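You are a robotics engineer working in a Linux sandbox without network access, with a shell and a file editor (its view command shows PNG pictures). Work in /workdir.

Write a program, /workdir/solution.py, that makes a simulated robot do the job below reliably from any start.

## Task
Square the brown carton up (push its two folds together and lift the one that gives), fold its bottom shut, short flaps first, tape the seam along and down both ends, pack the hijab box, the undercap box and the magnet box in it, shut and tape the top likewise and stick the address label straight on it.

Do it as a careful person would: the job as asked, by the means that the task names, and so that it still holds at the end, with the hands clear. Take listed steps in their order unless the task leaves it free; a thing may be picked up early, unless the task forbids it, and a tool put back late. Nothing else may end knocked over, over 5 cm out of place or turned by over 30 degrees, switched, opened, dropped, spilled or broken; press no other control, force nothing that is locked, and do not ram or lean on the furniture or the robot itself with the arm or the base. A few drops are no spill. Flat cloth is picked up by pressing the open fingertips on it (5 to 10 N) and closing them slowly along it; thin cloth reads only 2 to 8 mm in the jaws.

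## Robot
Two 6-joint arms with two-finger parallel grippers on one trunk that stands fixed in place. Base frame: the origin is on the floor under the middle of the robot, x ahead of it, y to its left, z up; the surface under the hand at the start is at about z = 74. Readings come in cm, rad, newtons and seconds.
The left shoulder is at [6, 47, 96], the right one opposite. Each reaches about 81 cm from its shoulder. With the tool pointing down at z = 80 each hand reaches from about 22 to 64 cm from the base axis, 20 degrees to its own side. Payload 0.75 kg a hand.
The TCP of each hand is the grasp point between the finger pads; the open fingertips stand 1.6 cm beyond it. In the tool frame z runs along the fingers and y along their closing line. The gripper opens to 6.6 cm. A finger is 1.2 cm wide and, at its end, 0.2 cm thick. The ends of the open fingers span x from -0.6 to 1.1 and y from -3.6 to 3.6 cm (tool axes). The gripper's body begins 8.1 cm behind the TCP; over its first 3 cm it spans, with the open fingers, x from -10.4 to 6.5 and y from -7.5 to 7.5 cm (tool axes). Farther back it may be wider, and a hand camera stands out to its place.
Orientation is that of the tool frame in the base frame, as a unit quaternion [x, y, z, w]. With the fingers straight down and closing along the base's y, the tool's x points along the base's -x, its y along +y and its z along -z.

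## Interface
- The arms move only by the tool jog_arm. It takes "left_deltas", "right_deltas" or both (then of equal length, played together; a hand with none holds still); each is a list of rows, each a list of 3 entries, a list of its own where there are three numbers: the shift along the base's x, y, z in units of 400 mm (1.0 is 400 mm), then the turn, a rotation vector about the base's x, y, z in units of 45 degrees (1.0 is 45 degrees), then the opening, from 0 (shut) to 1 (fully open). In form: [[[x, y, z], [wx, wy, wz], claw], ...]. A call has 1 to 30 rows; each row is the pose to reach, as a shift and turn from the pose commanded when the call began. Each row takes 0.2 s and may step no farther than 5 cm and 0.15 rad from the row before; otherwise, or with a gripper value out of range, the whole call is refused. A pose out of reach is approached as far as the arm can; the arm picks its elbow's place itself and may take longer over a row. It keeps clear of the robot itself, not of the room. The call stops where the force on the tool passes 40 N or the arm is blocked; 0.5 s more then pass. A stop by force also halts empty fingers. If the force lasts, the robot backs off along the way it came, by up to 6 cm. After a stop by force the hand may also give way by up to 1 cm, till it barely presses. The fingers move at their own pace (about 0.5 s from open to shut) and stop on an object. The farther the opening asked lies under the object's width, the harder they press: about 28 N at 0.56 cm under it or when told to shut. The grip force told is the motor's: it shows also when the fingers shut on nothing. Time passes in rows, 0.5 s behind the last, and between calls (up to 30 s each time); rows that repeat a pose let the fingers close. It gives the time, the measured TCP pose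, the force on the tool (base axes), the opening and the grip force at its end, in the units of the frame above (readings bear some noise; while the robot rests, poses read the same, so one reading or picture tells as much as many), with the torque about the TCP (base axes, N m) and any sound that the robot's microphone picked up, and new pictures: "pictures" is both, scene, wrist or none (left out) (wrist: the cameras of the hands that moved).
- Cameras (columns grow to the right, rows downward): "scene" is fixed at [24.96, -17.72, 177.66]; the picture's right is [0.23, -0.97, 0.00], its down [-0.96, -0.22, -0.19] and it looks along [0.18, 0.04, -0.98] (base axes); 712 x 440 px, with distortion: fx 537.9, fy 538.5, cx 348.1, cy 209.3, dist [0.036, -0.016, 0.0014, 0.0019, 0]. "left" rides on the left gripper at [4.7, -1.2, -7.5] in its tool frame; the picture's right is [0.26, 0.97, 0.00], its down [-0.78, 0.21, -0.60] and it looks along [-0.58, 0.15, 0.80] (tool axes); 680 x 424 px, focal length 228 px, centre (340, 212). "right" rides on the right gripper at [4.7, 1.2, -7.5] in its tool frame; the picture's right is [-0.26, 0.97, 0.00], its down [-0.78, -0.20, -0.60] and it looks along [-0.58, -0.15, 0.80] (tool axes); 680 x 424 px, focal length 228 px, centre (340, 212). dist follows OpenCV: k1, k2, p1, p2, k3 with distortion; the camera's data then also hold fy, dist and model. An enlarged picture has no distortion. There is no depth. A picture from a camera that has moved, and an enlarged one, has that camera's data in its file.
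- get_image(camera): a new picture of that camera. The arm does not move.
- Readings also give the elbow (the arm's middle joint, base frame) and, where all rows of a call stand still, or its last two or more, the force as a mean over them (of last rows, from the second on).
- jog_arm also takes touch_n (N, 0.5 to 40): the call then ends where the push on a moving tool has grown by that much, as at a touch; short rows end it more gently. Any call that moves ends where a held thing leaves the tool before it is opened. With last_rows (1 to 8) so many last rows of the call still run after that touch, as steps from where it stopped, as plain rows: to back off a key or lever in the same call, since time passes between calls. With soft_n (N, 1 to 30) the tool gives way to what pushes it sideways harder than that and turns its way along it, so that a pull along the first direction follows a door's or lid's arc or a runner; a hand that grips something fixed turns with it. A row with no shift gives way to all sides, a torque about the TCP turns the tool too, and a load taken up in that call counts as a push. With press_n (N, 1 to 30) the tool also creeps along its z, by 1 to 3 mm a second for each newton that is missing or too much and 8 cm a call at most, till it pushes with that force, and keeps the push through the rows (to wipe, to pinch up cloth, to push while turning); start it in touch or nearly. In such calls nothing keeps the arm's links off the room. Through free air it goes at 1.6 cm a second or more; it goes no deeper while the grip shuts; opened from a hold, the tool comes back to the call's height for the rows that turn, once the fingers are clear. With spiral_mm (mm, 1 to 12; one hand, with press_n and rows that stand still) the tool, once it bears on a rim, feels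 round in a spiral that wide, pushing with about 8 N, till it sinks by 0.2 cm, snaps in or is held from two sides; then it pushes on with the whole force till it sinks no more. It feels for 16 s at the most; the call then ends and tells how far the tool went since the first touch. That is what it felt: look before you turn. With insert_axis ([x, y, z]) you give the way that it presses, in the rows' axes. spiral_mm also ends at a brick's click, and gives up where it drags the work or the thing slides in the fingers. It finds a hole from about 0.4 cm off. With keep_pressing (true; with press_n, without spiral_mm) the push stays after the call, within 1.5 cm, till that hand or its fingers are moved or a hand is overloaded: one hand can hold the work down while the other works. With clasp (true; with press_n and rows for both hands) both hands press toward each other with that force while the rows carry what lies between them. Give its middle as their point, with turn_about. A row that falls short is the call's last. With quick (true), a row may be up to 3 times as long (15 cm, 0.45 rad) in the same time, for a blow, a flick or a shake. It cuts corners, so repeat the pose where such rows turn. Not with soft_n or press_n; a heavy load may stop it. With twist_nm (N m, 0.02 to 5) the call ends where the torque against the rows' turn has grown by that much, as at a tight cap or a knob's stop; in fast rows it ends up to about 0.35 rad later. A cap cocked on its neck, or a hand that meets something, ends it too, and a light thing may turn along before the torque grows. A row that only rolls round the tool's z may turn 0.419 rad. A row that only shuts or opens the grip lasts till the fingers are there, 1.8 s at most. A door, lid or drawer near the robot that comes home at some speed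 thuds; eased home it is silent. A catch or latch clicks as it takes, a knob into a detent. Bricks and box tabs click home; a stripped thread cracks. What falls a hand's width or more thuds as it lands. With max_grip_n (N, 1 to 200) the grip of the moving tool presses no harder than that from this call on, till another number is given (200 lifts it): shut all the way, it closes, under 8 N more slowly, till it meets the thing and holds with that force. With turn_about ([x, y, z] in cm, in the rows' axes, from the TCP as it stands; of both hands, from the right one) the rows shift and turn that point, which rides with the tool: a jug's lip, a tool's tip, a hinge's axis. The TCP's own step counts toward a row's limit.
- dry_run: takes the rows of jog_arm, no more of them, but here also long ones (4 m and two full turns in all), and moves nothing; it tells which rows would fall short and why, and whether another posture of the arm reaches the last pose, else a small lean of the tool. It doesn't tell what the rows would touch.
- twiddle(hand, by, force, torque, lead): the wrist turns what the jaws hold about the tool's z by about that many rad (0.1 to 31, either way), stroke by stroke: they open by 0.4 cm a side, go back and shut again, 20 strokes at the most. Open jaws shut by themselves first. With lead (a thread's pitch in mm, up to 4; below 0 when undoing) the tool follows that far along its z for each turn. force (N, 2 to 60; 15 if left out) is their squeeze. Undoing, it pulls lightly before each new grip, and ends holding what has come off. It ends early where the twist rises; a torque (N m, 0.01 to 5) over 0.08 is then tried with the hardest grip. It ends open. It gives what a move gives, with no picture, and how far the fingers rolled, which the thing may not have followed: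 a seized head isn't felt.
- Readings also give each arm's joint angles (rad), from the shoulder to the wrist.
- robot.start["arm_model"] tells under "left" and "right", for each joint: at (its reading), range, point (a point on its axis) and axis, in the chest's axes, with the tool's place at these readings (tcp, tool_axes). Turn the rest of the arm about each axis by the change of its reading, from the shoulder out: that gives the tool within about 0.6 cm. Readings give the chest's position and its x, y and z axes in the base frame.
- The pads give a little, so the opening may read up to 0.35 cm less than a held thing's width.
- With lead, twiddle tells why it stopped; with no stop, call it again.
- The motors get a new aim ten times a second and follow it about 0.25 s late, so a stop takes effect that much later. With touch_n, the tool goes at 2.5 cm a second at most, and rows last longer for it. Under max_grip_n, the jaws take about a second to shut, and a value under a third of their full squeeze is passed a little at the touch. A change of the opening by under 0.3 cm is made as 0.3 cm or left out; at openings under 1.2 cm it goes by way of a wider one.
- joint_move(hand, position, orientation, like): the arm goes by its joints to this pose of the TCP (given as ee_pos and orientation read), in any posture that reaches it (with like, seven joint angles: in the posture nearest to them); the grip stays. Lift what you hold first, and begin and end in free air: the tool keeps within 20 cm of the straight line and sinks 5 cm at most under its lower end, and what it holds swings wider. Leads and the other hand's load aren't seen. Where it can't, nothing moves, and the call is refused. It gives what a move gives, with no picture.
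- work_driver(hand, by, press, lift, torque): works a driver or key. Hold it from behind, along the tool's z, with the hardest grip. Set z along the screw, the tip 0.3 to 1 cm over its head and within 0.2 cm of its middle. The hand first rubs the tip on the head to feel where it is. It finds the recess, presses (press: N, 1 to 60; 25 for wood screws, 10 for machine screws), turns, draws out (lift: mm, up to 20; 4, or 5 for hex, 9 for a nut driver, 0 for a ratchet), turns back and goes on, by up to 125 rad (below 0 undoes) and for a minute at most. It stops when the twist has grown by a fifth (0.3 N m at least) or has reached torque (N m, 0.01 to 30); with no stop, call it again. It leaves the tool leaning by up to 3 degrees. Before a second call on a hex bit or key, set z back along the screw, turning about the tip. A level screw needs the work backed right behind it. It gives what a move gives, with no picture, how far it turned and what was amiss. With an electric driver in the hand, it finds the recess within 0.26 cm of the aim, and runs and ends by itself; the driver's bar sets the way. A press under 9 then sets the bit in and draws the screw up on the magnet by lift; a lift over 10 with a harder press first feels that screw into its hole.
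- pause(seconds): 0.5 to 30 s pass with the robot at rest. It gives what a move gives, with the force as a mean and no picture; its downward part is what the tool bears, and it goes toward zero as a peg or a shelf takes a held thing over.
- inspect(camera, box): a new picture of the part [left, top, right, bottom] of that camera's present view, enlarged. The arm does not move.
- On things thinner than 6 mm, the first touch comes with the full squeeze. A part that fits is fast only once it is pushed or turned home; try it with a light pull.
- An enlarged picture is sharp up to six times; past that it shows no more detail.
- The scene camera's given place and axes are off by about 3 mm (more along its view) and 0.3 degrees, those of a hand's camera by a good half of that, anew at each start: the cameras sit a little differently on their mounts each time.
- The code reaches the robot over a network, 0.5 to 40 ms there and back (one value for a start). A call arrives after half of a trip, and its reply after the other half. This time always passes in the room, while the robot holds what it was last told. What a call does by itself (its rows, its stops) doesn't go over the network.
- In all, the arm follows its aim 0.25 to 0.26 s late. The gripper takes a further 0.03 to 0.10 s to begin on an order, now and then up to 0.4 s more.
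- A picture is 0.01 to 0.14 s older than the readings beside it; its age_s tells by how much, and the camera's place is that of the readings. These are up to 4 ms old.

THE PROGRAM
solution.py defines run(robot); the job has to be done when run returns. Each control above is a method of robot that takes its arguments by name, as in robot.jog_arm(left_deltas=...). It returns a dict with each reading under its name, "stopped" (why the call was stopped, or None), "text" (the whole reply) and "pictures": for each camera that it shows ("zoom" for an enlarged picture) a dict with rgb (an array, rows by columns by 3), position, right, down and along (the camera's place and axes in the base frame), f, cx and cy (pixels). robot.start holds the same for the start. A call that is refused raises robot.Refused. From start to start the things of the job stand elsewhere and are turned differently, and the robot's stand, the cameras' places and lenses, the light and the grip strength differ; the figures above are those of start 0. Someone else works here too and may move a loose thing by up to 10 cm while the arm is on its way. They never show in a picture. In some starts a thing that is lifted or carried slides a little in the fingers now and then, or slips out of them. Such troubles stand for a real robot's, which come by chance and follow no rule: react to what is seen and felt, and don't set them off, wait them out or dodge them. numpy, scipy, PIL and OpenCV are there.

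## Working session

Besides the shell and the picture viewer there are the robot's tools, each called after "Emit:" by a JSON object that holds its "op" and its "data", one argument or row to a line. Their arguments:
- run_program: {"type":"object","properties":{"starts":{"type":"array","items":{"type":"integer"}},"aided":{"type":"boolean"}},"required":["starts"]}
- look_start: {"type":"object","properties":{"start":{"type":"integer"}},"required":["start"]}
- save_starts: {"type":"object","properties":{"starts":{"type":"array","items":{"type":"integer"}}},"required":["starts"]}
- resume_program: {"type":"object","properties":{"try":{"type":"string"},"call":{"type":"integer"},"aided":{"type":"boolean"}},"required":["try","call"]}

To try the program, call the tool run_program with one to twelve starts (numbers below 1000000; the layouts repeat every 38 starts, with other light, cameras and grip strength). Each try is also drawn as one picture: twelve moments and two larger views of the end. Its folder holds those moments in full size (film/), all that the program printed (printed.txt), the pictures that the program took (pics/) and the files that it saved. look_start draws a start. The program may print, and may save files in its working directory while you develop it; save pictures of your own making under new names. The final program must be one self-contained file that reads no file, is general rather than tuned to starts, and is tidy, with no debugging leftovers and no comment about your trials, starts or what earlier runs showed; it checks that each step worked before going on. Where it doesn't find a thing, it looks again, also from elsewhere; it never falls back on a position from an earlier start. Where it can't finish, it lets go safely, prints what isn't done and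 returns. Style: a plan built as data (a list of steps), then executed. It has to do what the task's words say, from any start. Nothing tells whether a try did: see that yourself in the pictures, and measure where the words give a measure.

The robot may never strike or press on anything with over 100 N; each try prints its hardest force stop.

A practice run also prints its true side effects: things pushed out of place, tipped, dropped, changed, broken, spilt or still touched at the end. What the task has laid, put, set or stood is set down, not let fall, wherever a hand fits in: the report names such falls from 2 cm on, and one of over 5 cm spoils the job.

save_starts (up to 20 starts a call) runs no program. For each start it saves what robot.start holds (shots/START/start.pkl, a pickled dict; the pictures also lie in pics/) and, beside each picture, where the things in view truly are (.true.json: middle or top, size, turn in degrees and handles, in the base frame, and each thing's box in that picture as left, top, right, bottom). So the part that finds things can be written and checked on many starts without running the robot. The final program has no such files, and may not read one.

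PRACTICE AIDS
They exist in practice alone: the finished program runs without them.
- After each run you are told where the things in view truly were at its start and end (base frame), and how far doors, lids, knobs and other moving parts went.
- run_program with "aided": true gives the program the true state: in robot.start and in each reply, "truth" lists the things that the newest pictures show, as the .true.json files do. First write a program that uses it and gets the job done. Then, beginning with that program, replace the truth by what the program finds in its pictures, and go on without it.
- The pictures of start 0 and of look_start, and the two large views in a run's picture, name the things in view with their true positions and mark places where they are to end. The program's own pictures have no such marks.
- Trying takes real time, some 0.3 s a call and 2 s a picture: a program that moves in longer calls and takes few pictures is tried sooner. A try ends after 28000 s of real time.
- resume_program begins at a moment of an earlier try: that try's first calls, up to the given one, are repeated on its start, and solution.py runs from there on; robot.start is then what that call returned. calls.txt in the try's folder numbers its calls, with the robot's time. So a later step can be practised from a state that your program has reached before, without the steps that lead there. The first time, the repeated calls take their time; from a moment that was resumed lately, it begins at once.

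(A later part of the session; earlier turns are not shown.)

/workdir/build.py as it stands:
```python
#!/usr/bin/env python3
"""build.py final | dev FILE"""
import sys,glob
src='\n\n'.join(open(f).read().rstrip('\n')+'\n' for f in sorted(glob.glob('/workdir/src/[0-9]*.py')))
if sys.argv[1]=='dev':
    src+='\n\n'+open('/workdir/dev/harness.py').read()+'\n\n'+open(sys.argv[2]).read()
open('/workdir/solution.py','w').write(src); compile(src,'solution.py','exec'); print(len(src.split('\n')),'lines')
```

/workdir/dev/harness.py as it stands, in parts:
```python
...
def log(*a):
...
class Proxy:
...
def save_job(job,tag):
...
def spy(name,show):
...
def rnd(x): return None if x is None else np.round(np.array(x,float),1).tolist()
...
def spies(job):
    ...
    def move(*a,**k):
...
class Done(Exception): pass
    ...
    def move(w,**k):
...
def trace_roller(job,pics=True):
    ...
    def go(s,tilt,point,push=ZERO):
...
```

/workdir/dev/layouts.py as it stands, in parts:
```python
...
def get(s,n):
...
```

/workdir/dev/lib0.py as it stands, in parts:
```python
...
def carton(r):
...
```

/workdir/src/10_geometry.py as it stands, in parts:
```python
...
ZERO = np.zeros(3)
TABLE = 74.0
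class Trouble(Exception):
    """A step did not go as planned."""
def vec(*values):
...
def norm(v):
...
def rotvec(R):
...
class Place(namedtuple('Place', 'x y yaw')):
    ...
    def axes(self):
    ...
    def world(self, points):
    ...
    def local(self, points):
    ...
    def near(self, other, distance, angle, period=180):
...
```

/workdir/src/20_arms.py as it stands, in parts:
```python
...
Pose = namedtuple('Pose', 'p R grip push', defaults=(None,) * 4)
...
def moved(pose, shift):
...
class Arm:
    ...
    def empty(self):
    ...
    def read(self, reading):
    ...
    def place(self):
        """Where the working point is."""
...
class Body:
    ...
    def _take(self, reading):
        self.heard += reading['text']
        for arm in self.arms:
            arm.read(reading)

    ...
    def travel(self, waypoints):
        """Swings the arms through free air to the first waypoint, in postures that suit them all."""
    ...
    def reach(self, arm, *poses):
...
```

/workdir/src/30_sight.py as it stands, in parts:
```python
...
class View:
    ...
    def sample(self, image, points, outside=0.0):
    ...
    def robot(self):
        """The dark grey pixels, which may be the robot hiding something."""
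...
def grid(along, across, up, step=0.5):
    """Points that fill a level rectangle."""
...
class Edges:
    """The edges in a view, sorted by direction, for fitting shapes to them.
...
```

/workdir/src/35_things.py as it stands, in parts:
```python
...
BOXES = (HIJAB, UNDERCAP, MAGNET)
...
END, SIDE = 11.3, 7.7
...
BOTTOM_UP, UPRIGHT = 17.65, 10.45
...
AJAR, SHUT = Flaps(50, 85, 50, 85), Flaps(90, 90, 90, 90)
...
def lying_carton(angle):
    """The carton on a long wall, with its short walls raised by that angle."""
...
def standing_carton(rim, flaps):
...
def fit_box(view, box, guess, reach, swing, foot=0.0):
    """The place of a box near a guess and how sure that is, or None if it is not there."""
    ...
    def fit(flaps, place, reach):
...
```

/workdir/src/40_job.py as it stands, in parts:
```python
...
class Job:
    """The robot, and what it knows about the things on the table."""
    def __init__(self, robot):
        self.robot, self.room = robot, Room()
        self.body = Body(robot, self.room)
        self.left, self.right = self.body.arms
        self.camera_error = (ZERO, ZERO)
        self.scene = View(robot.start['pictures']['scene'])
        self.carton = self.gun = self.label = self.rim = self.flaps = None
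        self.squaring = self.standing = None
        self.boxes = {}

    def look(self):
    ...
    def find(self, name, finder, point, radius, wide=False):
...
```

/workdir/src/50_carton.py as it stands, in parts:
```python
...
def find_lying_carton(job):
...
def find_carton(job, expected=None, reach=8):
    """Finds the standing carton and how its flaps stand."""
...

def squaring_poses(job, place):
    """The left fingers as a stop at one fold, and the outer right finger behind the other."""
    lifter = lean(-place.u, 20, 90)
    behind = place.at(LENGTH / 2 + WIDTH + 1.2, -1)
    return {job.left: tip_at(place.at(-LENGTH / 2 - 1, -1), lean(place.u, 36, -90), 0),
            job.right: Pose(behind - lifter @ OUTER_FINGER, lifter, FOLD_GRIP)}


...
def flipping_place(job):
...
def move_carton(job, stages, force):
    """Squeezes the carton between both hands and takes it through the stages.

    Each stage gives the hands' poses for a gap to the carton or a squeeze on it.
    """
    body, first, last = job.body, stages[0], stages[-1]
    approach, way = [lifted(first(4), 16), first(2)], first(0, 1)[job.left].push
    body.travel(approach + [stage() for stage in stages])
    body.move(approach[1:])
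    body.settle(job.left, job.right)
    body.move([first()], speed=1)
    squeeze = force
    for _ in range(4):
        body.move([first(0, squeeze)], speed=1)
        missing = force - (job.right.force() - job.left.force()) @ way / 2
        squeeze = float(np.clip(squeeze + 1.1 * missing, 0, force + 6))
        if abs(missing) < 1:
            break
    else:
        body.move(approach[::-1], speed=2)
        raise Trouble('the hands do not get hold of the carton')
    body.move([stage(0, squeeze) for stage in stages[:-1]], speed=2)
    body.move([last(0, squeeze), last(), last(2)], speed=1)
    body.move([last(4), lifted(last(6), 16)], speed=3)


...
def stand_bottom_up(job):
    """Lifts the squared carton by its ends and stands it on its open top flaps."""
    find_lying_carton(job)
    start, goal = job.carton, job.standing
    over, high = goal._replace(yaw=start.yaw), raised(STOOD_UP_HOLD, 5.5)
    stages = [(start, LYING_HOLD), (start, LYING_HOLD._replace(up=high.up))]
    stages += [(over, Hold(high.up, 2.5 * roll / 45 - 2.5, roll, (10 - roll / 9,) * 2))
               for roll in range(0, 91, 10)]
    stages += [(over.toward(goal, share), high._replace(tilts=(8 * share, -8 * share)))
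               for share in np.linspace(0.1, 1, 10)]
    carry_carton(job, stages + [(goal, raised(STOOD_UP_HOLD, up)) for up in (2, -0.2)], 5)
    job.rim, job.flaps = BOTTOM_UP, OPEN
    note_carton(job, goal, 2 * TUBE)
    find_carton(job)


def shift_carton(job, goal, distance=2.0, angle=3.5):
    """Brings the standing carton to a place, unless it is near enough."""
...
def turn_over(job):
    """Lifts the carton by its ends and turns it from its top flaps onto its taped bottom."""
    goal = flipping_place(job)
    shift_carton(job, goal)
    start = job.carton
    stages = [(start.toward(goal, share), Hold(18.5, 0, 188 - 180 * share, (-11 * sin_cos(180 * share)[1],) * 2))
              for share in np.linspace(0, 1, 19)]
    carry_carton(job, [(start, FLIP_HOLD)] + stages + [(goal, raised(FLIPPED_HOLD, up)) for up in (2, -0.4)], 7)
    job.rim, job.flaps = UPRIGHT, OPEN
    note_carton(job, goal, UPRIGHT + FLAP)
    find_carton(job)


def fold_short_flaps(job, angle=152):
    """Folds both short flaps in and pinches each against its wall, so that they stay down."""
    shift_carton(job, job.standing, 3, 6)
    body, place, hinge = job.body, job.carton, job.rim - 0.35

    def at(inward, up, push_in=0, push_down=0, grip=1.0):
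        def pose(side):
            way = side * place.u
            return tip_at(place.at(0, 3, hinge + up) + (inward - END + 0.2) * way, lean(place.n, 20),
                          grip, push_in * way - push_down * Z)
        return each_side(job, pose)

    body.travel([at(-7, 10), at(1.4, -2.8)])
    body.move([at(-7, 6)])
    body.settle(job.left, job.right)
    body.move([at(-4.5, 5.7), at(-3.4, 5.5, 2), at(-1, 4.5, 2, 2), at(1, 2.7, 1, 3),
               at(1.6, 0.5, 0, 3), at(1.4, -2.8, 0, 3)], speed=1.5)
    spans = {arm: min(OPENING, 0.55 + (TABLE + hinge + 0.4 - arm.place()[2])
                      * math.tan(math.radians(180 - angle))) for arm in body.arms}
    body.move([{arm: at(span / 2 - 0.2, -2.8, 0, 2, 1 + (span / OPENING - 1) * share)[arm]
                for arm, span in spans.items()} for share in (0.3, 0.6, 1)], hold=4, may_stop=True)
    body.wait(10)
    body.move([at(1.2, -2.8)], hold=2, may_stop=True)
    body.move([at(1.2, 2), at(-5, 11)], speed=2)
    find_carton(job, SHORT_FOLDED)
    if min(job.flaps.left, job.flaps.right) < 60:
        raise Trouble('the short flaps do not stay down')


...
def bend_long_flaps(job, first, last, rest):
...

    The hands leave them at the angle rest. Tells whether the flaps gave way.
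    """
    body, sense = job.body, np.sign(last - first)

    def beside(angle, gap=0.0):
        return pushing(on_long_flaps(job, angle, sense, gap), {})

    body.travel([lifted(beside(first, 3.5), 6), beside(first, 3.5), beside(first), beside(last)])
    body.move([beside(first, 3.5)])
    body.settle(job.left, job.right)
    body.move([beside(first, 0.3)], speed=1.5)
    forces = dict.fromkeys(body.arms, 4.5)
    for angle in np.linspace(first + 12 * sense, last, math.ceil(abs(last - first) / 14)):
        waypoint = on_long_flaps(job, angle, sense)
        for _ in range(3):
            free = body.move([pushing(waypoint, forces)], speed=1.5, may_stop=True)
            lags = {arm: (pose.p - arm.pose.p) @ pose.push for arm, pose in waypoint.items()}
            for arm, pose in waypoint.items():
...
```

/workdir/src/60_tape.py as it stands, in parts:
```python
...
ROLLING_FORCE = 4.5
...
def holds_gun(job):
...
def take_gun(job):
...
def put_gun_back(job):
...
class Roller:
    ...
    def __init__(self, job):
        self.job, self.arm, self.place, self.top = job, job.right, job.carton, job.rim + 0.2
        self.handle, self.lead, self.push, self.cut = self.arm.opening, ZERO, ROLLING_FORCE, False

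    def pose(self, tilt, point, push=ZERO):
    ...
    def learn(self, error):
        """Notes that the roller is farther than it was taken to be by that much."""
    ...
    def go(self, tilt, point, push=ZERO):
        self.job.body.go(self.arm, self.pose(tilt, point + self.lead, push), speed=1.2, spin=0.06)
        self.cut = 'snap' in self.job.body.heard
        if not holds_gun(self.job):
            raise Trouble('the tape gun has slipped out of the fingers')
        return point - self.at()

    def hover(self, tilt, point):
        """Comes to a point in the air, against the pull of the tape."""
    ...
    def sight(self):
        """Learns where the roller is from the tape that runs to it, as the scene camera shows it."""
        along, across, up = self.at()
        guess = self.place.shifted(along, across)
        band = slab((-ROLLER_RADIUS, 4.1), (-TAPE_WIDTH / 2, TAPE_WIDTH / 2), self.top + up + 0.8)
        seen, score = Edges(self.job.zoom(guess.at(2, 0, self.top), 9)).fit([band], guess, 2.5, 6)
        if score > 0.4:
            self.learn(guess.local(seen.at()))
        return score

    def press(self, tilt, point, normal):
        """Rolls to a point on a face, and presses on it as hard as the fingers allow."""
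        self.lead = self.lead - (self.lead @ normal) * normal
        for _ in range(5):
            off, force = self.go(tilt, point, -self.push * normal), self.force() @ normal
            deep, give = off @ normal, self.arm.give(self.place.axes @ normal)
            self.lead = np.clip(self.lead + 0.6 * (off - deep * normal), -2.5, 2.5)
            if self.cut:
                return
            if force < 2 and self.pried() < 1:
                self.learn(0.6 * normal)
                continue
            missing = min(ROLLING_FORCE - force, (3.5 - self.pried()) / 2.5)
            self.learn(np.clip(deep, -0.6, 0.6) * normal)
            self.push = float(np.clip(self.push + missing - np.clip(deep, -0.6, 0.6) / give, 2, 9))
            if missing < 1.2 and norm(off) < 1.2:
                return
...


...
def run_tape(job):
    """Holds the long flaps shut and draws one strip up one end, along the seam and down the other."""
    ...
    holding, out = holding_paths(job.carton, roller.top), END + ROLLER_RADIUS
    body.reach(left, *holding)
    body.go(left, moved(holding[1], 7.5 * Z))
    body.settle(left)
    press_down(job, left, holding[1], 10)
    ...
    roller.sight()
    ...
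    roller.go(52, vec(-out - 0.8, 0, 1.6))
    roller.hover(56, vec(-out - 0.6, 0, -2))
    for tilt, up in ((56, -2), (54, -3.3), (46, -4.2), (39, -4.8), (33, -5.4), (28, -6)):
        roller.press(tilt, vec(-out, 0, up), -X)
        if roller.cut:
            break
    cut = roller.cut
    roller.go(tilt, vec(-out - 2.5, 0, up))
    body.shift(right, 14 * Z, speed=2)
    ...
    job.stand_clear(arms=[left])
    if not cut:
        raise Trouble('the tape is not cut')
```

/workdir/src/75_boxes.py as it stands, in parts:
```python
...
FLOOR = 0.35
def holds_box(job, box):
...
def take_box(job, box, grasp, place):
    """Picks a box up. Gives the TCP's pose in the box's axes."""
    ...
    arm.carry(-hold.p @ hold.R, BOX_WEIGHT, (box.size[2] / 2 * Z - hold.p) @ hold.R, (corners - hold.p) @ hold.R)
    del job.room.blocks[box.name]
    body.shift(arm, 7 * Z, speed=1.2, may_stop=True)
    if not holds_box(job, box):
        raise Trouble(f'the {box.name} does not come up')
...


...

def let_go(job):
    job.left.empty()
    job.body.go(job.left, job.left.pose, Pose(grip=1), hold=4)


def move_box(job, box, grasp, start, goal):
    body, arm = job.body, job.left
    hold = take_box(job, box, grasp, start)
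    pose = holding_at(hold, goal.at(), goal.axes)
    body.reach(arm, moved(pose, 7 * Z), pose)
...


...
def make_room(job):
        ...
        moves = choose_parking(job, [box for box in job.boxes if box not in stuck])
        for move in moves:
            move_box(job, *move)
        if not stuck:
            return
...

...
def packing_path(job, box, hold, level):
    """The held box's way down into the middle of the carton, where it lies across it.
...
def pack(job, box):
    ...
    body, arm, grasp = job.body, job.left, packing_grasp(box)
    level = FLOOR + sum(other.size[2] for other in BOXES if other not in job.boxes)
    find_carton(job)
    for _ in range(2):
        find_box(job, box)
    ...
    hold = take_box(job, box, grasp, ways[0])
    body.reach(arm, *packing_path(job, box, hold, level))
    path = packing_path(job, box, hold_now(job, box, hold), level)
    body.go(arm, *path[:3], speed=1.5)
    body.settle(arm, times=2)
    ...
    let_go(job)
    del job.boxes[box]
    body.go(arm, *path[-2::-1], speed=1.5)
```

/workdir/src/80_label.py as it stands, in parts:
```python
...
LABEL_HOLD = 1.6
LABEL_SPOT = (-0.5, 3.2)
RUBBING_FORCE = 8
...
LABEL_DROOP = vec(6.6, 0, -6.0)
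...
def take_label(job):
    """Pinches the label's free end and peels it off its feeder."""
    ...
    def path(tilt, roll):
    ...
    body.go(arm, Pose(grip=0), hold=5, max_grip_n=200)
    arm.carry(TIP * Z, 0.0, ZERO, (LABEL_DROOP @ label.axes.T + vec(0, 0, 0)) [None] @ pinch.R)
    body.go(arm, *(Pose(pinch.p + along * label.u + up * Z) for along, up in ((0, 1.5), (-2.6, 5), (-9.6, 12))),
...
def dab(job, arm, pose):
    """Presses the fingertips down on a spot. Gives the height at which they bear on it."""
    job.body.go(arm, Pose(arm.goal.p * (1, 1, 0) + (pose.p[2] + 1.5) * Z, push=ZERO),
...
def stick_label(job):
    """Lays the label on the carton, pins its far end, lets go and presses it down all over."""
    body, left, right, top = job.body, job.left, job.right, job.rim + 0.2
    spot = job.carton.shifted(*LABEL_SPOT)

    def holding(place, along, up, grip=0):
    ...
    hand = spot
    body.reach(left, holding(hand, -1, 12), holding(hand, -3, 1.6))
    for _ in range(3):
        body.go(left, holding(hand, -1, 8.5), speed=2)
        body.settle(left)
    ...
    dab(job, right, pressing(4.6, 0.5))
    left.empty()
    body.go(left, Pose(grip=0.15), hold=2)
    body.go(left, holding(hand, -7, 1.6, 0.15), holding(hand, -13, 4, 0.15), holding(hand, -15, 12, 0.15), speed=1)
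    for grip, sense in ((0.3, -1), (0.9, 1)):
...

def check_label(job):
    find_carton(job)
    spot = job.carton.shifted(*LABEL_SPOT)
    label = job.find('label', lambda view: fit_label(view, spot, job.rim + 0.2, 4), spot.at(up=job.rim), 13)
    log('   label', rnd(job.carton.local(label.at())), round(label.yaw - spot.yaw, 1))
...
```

View /workdir/v/a.png

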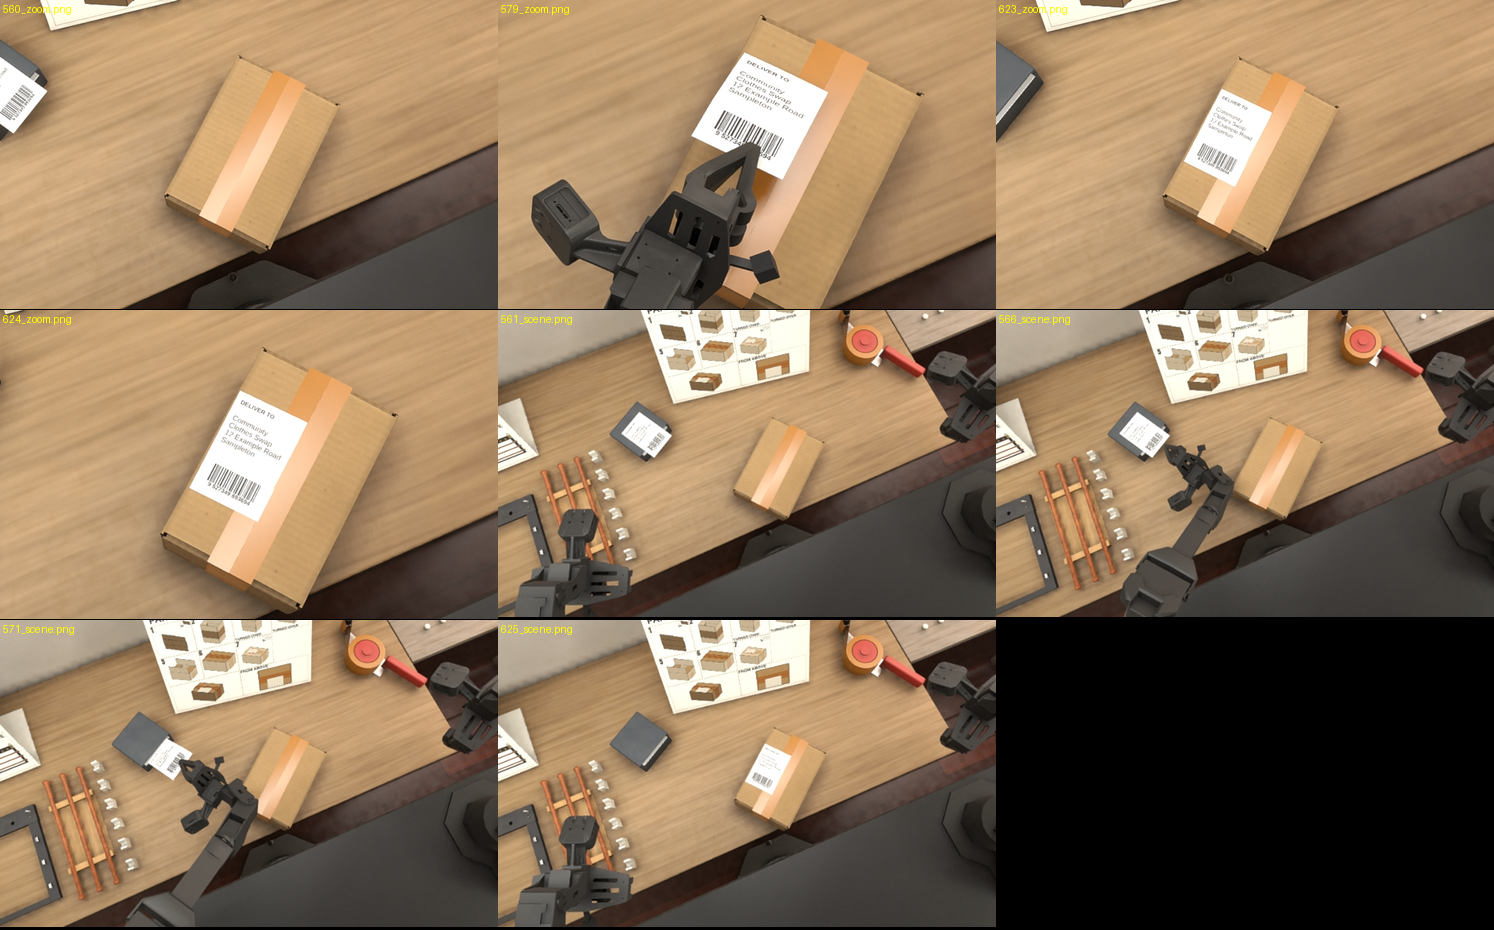

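```bash
cd /workdir; python - <<'E'
def sub(p,a,b,n=1):
    s=open(p).read(); assert s.count(a)>=1,(p,a); assert n==0 or s.count(a)==n,(p,a,s.count(a)); open(p,'w').write(s.replace(a,b))
L='src/80_label.py'
sub(L,"LABEL_SPOT = (-0.5, 3.2)","LABEL_SPOT = (-0.5, 2.7)")
sub(L,"(LABEL_DROOP @ label.axes.T + vec(0, 0, 0)) [None] @ pinch.R)","(label.axes @ LABEL_DROOP @ pinch.R)[None])\n    job.held = 'label'")
sub(L,"    left.empty()\n    body.go(left, Pose(grip=0.15), hold=2)","    left.empty()\n    job.held = None\n    body.go(left, Pose(grip=0.15), hold=2)")
sub(L,'''    """Presses the fingertips down on a spot. Gives the height at which they bear on it."""''','''    """Lifts the fingertips and presses them down on a spot."""''')
sub(L,'''def check_label(job):
    find_carton(job)
''','''def label_carton(job):
    if job.held is None:
        shift_carton(job, job.standing, 4, 8)
        take_label(job)
    stick_label(job)


def check_label(job):
    find_carton(job)
''')
sub(L,"""    body.reach(left, holding(hand, -1, 12), holding(hand, -3, 1.6))
""","""    body.reach(left, holding(hand, -1, 12), holding(hand, -3, 1.6))
    confirm_carton(job)
""")
sub(L,"""    body, left, right, top = job.body, job.left, job.right, job.rim + 0.2
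    spot =""","""    find_carton(job)
    body, left, right, top = job.body, job.left, job.right, job.rim + 0.2
    spot =""")
C='src/50_carton.py'
sub(C,'''def squaring_poses(job, place):''','''def confirm_carton(job):
    """Makes sure that nobody has moved the squared carton while the hands were on their way."""
    faces = standing_carton(job.rim, job.flaps) if job.rim else lying_carton(90)
    edges = Edges(job.look())
    seen, score = edges.fit(faces, job.carton, 10, 20)
    here = edges.fit(faces, job.carton, 0.8, 2)[1]
    log('   confirm', rnd(job.carton.local(seen.at())), round(seen.yaw - job.carton.yaw), round(score, 2), round(here, 2))
    if not seen.near(job.carton, 1.5, 4) and score > 1.2 * here:
        raise Trouble('the carton is no longer where it was')


def squaring_poses(job, place):''')
sub(C,"""    body.travel(approach + [stage() for stage in stages])
""","""    body.travel(approach + [stage() for stage in stages])
    confirm_carton(job)
""")
sub(C,"""    body.travel([at(-7, 10), at(1.4, -2.8)])
""","""    body.travel([at(-7, 10), at(1.4, -2.8)])
    confirm_carton(job)
""")
sub(C,"""beside(first), beside(last)])
""","""beside(first), beside(last)])
    confirm_carton(job)
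""")
sub(C,'''    """Lifts the squared carton by its ends and stands it on its open top flaps."""
    find_lying_carton(job)
''','''    """Lifts the squared carton by its ends and stands it on its open top flaps."""
    job.rim = None
    find_lying_carton(job)
''')
sub(C,'''    goal = flipping_place(job)
    shift_carton(job, goal)
''','''    job.rim, job.flaps, goal = BOTTOM_UP, SHUT, flipping_place(job)
    shift_carton(job, goal)
''')
T='src/60_tape.py'
sub(T,"""    body.reach(left, *holding)
""","""    body.reach(left, *holding)
    confirm_carton(job)
""")
sub(T,"""            self.learn(guess.local(seen.at()))
        return score
""","""            self.learn(guess.local(seen.at()))
""")
sub(T,"""        self.handle, self.lead, self.push, self.cut = self.arm.opening, ZERO, ROLLING_FORCE, False
""","""        self.handle, self.lead, self.push = self.arm.opening, ZERO, ROLLING_FORCE
        self.cut, self.taped = False, set()
""")
sub(T,"""            if self.cut:
                return
""","""            if 'rip' in self.job.body.heard:
                self.taped.add(tuple(normal))
            if self.cut:
                return
""")
sub(T,"        self.cut = 'snap' in self.job.body.heard\n","        self.cut |= 'snap' in self.job.body.heard\n")
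sub(T,"""    roller.hover(56, vec(-out - 0.6, 0, -2))
    for tilt, up in ((56, -2), (54, -3.3), (46, -4.2), (39, -4.8), (33, -5.4), (28, -6)):
        roller.press(tilt, vec(-out, 0, up), -X)
        if roller.cut:
            break
    cut = roller.cut
""","""    roller.hover(56, vec(-out - 0.6, 0, -2))
    for tilt, up in ((56, -2), (54, -3.3), (46, -4.2), (39, -4.8), (33, -5.4), (28, -6)):
        roller.press(tilt, vec(-out, 0, up), -X)
        if roller.cut:
            break
    whole = roller.cut and up < -4 and len(roller.taped) == 3
""")
sub(T,"""    if not cut:
        raise Trouble('the tape is not cut')
""","""    if not whole:
        raise Trouble('the tape did not run in one piece from end to end')


def tape_on_seam(view, place, top):
    \"\"\"Whether the top differs in colour from the bare card on both sides of the seam, all along it.\"\"\"
    def colours(across):
        points = place.world(grid((1 - END, END - 1), (across - 0.2, across + 0.2), top, 1))
        return np.stack([view.sample(view.log[..., channel], points).mean(axis=1) for channel in range(3)], 1)

    log('   seam', [rnd(100 * np.linalg.norm(colours(0.8 * side) - colours(5.5 * side), axis=1)[::2]) for side in (1, -1)])
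    return all((np.linalg.norm(colours(0.8 * side) - colours(5.5 * side), axis=1) > 0.08).mean() > 0.85
               for side in (1, -1))


def tape_seam(job):
    shift_carton(job, job.standing, 3, 4)
    take_gun(job)
    run_tape(job)
    put_gun_back(job)
    find_carton(job, SHUT)
    job.find('tape along the seam', lambda view: tape_on_seam(view, job.carton, job.rim + 0.2),
             job.carton.at(up=job.rim), 13)
""")
A='src/20_arms.py'
sub(A,"        self.heard += reading['text']\n","        self.heard += ''.join(line for line in reading['text'].splitlines() if line.startswith('heard'))\n")
sub('src/40_job.py',"self.squaring = self.standing = None","self.squaring = self.standing = self.held = None")
B='src/75_boxes.py'
sub(B,"    del job.room.blocks[box.name]\n","    del job.room.blocks[box.name]\n    job.held = box, hold, place\n")
sub(B,"""def let_go(job):
    job.left.empty()
""","""def let_go(job):
    job.left.empty()
    job.held = None
""")
sub(B,"""def move_box(job, box, grasp, start, goal):
    body, arm = job.body, job.left
    hold = take_box(job, box, grasp, start)
    pose =""","""def set_box_down(job, box, hold, goal):
    body, arm = job.body, job.left
    pose =""")
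sub(B,"""        for move in moves:
            move_box(job, *move)
""","""        for box, grasp, start, goal in moves:
            set_box_down(job, box, take_box(job, box, grasp, start), goal)
""")
sub(B,"""    level = FLOOR + sum(other.size[2] for other in BOXES if other not in job.boxes)
    find_carton(job)
""","""    level = FLOOR + sum(other.size[2] for other in BOXES if other not in job.boxes)
    shift_carton(job, job.standing, 2.5, 5)
""")
sub(B,"""    body.reach(arm, *packing_path(job, box, hold, level))
""","""    body.reach(arm, *packing_path(job, box, hold, level))
    confirm_carton(job)
""")
sub(B,"""    del job.boxes[box]
    body.go(arm, *path[-2::-1], speed=1.5)
""","""    body.go(arm, *path[-2::-1], speed=1.5)
    across = job.carton._replace(yaw=job.carton.yaw + 90)
    seen, _ = job.find(f'{box.name} in the carton', lambda view: fit_box(view, box, across, 3, 15, level),
                       across.at(up=level), 12)
    log('   packed', rnd(job.carton.local(seen.at())), round(seen.yaw - across.yaw))
    del job.boxes[box]
""")
E
cat > src/90_plan.py <<'E'
# --------------------------------------------------------------------------------------------
# The plan
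# --------------------------------------------------------------------------------------------

Step = namedtuple('Step', 'what action tries', defaults=(4,))

PLAN = [
    Step('find the things', survey, 2),
    Step('move the boxes out of the way', make_room, 6),
    Step('square the carton up', square_up),
    Step('stand the carton bottom up', stand_bottom_up),
    Step('fold the short bottom flaps', fold_short_flaps),
    Step('fold the long bottom flaps', fold_long_flaps),
    Step('tape the bottom', tape_seam),
    Step('turn the carton over', turn_over),
    Step('spread the long top flaps', spread_long_flaps),
    *(Step(f'pack the {box.name}', partial(pack, box=box)) for box in BOXES),
    Step('fold the short top flaps', fold_short_flaps),
    Step('fold the long top flaps', fold_long_flaps),
    Step('tape the top', tape_seam),
    Step('stick the label on', label_carton),
    Step('see that the label is straight', check_label, 2),
]


def back_off(job):
    """Takes the low hands off whatever they touch: back along the fingers, and then up."""
    low = {arm: arm.pose._replace(push=ZERO) for arm in job.body.arms if arm.place()[2] < TABLE + 27}
    if low:
        back = {arm: moved(pose, 1.5 * Z - 3 * pose.R[:, 2]) for arm, pose in low.items()}
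        job.body.move([back], speed=1.5, may_stop=True)
        job.body.move([{arm: Pose(arm.goal.p + 12 * Z) for arm in low}], speed=2.5, may_stop=True)


def put_things_down(job):
    """Puts the tape gun or a box that a hand still holds back where it was taken from."""
    if len(job.right.extent) and holds_gun(job):
        put_gun_back(job)
    job.right.empty()
    if job.held not in (None, 'label'):
        if holds_box(job, job.held[0]):
            set_box_down(job, *job.held)
        else:
            let_go(job)
    if job.held is None:
        job.left.empty()


def attempt(job, action):
    """Runs an action. Gives what went wrong, or None."""
    try:
        action(job)
    except (Trouble, job.robot.Refused) as trouble:
        return str(trouble)
    return None


def carry_out(job, step):
    for _ in range(step.tries):
        trouble = attempt(job, step.action)
        if trouble is None:
            return True
        print(f'Trying to {step.what}: {trouble}.')
        for remedy in (back_off, put_things_down):
            attempt(job, remedy)
    return False


def run(robot):
    job, undone = Job(robot), list(PLAN)
    while undone and carry_out(job, undone[0]):
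        undone.pop(0)
    attempt(job, Job.stand_clear)
    print('Not done: ' + '; '.join(step.what for step in undone) + '.' if undone else 'All done.')
E
cat >> dev/harness.py <<'E'

def truth_box(job,box):
    t=next((t for t in job.robot.newest if t['name']==box.name),None)
    return t and (rnd(t['centre']),t['yaw'],t.get('tilt'))
def instrument():
    global attempt, carry_out
    att,co=attempt,carry_out
    def attempt(job,action):
        def logged(job):
            try: action(job)
            except Exception as e:
                log(f'XX call {job.robot.calls}',repr(e),' < '.join(f'{f.name}:{f.lineno}' for f in traceback.extract_tb(e.__traceback__)[:0:-1][:5])); raise
        return att(job,logged)
    def carry_out(job,step):
        i=PLAN.index(step); save_job(job,f's{i}'); log('>>',i,step.what,f'call {job.robot.calls} t={job.robot.time:.0f}',time.strftime('%H:%M:%S'))
        if i>=STOP[0]: raise Done
        return co(job,step)
    spy('look_closely',lambda r,job,box,place:f'{box.name} {rnd(r)} exp {rnd(place)} TRUE {truth_box(job,box)}')
    spy('hold_now',lambda r,job,box,hold:f'slid {rnd(r.p-hold.p)} {rnd(np.degrees(rotvec(r.R@hold.R.T)))} open {job.left.opening}')
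STOP=[99]
def go_on(job,first=0,stop=99):
    STOP[0]=stop; spies(job); instrument(); undone=PLAN[first:]
    try:
        while undone and carry_out(job,undone[0]): undone.pop(0)
    except Done: return
    attempt(job,Job.stand_clear); print('UNDONE',undone[0].what) if undone else print('ALL DONE'); log('END',[s.what for s in undone][:1],job.robot.time,time.strftime('%H:%M:%S'))
E
sed -i 's/def sight(s): r=si(s); log(.*$/def sight(s): p=s.arm.point; si(s); log("   sight",rnd(s.arm.point-p))/; s/\*\[l for l in job.body.heard.split(chr(10)) if l.startswith(.heard.)\]/job.body.heard/' dev/harness.py
cat > dev/full.py <<'E'
def run(robot):
    job=Job(Proxy(robot)); trace_roller(job,False); go_on(job)
E
python build.py dev dev/full.py; cat dev/t31.py; cat dev/load.py
```

```text
2641 lines
from load import *
import time
EDGE={1:30,15:30,29:30,31:30,26:35}
def mock(s):
    j=Job.__new__(Job); j.room=Room(); j.left,j.right='left','right'; j.boxes={}; j.rim=None; j.room.edge=EDGE.get(s,25)
    T=things(s); D={t['name']:t for t in T}; P=lambda t:Place(*t['centre'][:2],t['yaw'])
    if 'brown carton' in D: j.carton=P(D['brown carton'])
    else: j.carton=fit_flat_carton(View(pic(tucked().get(s) or f'/workdir/shots/{s}/pics/000_scene.png')),Place(42,-14,-90),16,42); print(j.carton)
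    j.room.blocks['carton']=Block(j.carton.shifted(WIDTH/2),LENGTH+WIDTH,2*TUBE,1.3)
    l=P(D['address label']); j.label=l._replace(yaw=wrap(l.yaw+90,180))
    j.room.blocks['feeder']=Block(j.label.shifted(2.6),12,12,FEEDER_HEIGHT); j.room.blocks['label']=Block(j.label,*LABEL_SIZE,FEEDER_HEIGHT)
    if 'tape gun' in D: pass
    for b in BOXES: note_box(j,b,P(D[b.name]))
    by=next((t['centre'][1] for t in T if 'bracket' in t['name']),36)
    c=j.room.cells(); low=(c[...,1]>by-1.5)&(c[...,0]>j.room.edge+5)&(c[...,0]<j.room.edge+40)
    j.room.chart(low,c[...,0]>70,~low&(c[...,0]>j.room.edge))
    return j
def outline_(im,place,l,w,col,P): cv2.polylines(im,[np.array([P(p) for p in place.world(slab((-l/2,l/2),(-w/2,w/2),0))])],True,col,1,cv2.LINE_AA)
if __name__=='__main__':
  ims=[]
  for s in (map(int,sys.argv[1:]) if sys.argv[1:] else range(38)):
    t0=time.time(); j=mock(s); j.squaring=squaring_place(j); o=f'{s:2} sq {j.squaring.y} '
    first=dict(j.boxes)
    for k in range(5):
      stuck=[b for b in BOXES if not any(possible_grasps(j,b,j.boxes[b],MOVABLE[1:]))]
      d=next(((b,d) for b in stuck for d in [drag_plan(j,b)] if d),None)
      if d: b,(p,sh)=d; o+=f'drag {b.name[0]} {sh[:2].round()} '; note_box(j,b,Place(*(j.boxes[b].at()+sh)[:2],j.boxes[b].yaw)); continue
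      for j.standing in standing_places(j):
        need=needed_points(j); sp={b:Spots(j,b) for b in BOXES if b not in stuck}; plan=parking_plan(j,sp,{})
        o+=f'| {j.standing.y} '
        if plan is not None: break
      for b,g,w,e in plan or []: note_box(j,b,e); o+=f' {b.name[0]}{g.tilt} '
      if not stuck or not plan: break
    if plan is None or stuck: o+=' STUCK '+str([len(list(possible_grasps(j,b,j.boxes[b],[b.name]))) for b in BOXES])
    im=np.full((180,240,3),255,np.uint8); P=lambda p:(int((50-p[1])*3.5),int((70-p[0])*3.5))
    im[j.room.free[(np.arange(180)[:,None]/-3.5*2+110).astype(int),(np.arange(240)[None]/-3.5*2+270).astype(int)]==0]=200
    for p in need: cv2.circle(im,P(p),1,(255,200,120),-1)
    for b in BOXES: outline_(im,first[b],*b.size[:2],(170,170,170),P)
    print(o,f'{time.time()-t0:.1f}s',flush=True)
    for b,col in zip(BOXES,((255,0,120),(0,160,0),(0,0,255))): outline_(im,j.boxes[b],*b.size[:2],col,P)
    f=j.room.blocks['feeder']; outline_(im,f.place,12,12,(0,0,0),P); cv2.putText(im,str(s),(3,14),0,.5,(0,0,0),1); ims.append(im)
  sheet(ims,7)
import glob,pickle,json,sys
import numpy as np
np.set_printoptions(precision=2, suppress=True, linewidth=160)
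for _f in sorted(glob.glob('/workdir/src/[0-9]*.py')): exec(compile(open(_f).read(),_f,'exec'))
from PIL import Image
sys.path.insert(0,'/workdir/dev')
from layouts import get,things
def start(s): return pickle.load(open(f'/workdir/shots/{s}/start.pkl','rb'))
def pic(f):
    c=json.load(open(f[:-4]+'.json')); c['rgb']=np.array(Image.open(f).convert('RGB')); return c
def draw(im,view,faces,place,col=(0,255,255),k=1):
    p,_=outline(faces,place.local(view.eye),300)
    for u,v in view.project(place.world(p))*k:
        if 0<=u<im.shape[1]-1 and 0<=v<im.shape[0]-1: im[int(v+.5),int(u+.5)]=col
def sheet(ims,cols,size=None,f='/workdir/v/a.png'):
    size=size or ims[0].shape[1::-1]; ims=[cv2.resize(i if i.ndim==3 else np.dstack([i]*3),size,interpolation=cv2.INTER_AREA) for i in ims]
    ims+=[0*ims[0]]*(-len(ims)%cols); Image.fromarray(np.vstack([np.hstack(ims[i:i+cols]) for i in range(0,len(ims),cols)])).save(f)
def log(*a): print(*a)
def tucked():
    o={}
    for d in sorted(glob.glob('/workdir/runs/06[79]*')+glob.glob('/workdir/runs/070*')):
        o[int(d.split('start')[1])]=sorted(glob.glob(d+'/pics/*scene.png'))[1]
    return o
def ortho(v,pts): return np.dstack([v.sample(v.rgb[...,k].astype(np.float32),pts) for k in range(3)]).astype(np.uint8)[::-1,::-1]
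```

```bash
cd /workdir; python - <<'E'
def sub(p,a,b,n=1):
    s=open(p).read(); assert s.count(a)==n,(p,a,s.count(a)); open(p,'w').write(s.replace(a,b))
L='src/80_label.py'
sub(L,"""    find_carton(job)
    body, left, right, top =""","""    body, left, right, top =""")
sub(L,"""    if job.held is None:
        shift_carton(job, job.standing, 4, 8)
        take_label(job)
""","""    if job.held:
        find_carton(job)
    else:
        shift_carton(job, job.standing, 4, 8)
        take_label(job)
""")
E
python build.py dev dev/full.py; cat lg; (cd dev; nohup python t31.py > /tmp/t31.txt 2>&1 &)
```

```text
2642 lines
#!/bin/bash
# lg [run-prefix] : log of the newest (or named) run
d=$(ls -d /workdir/runs/${1:-}* | tail -1); echo $d; cat $d/log.txt | grep -v "^== saved" | cut -c1-${2:-230}
```

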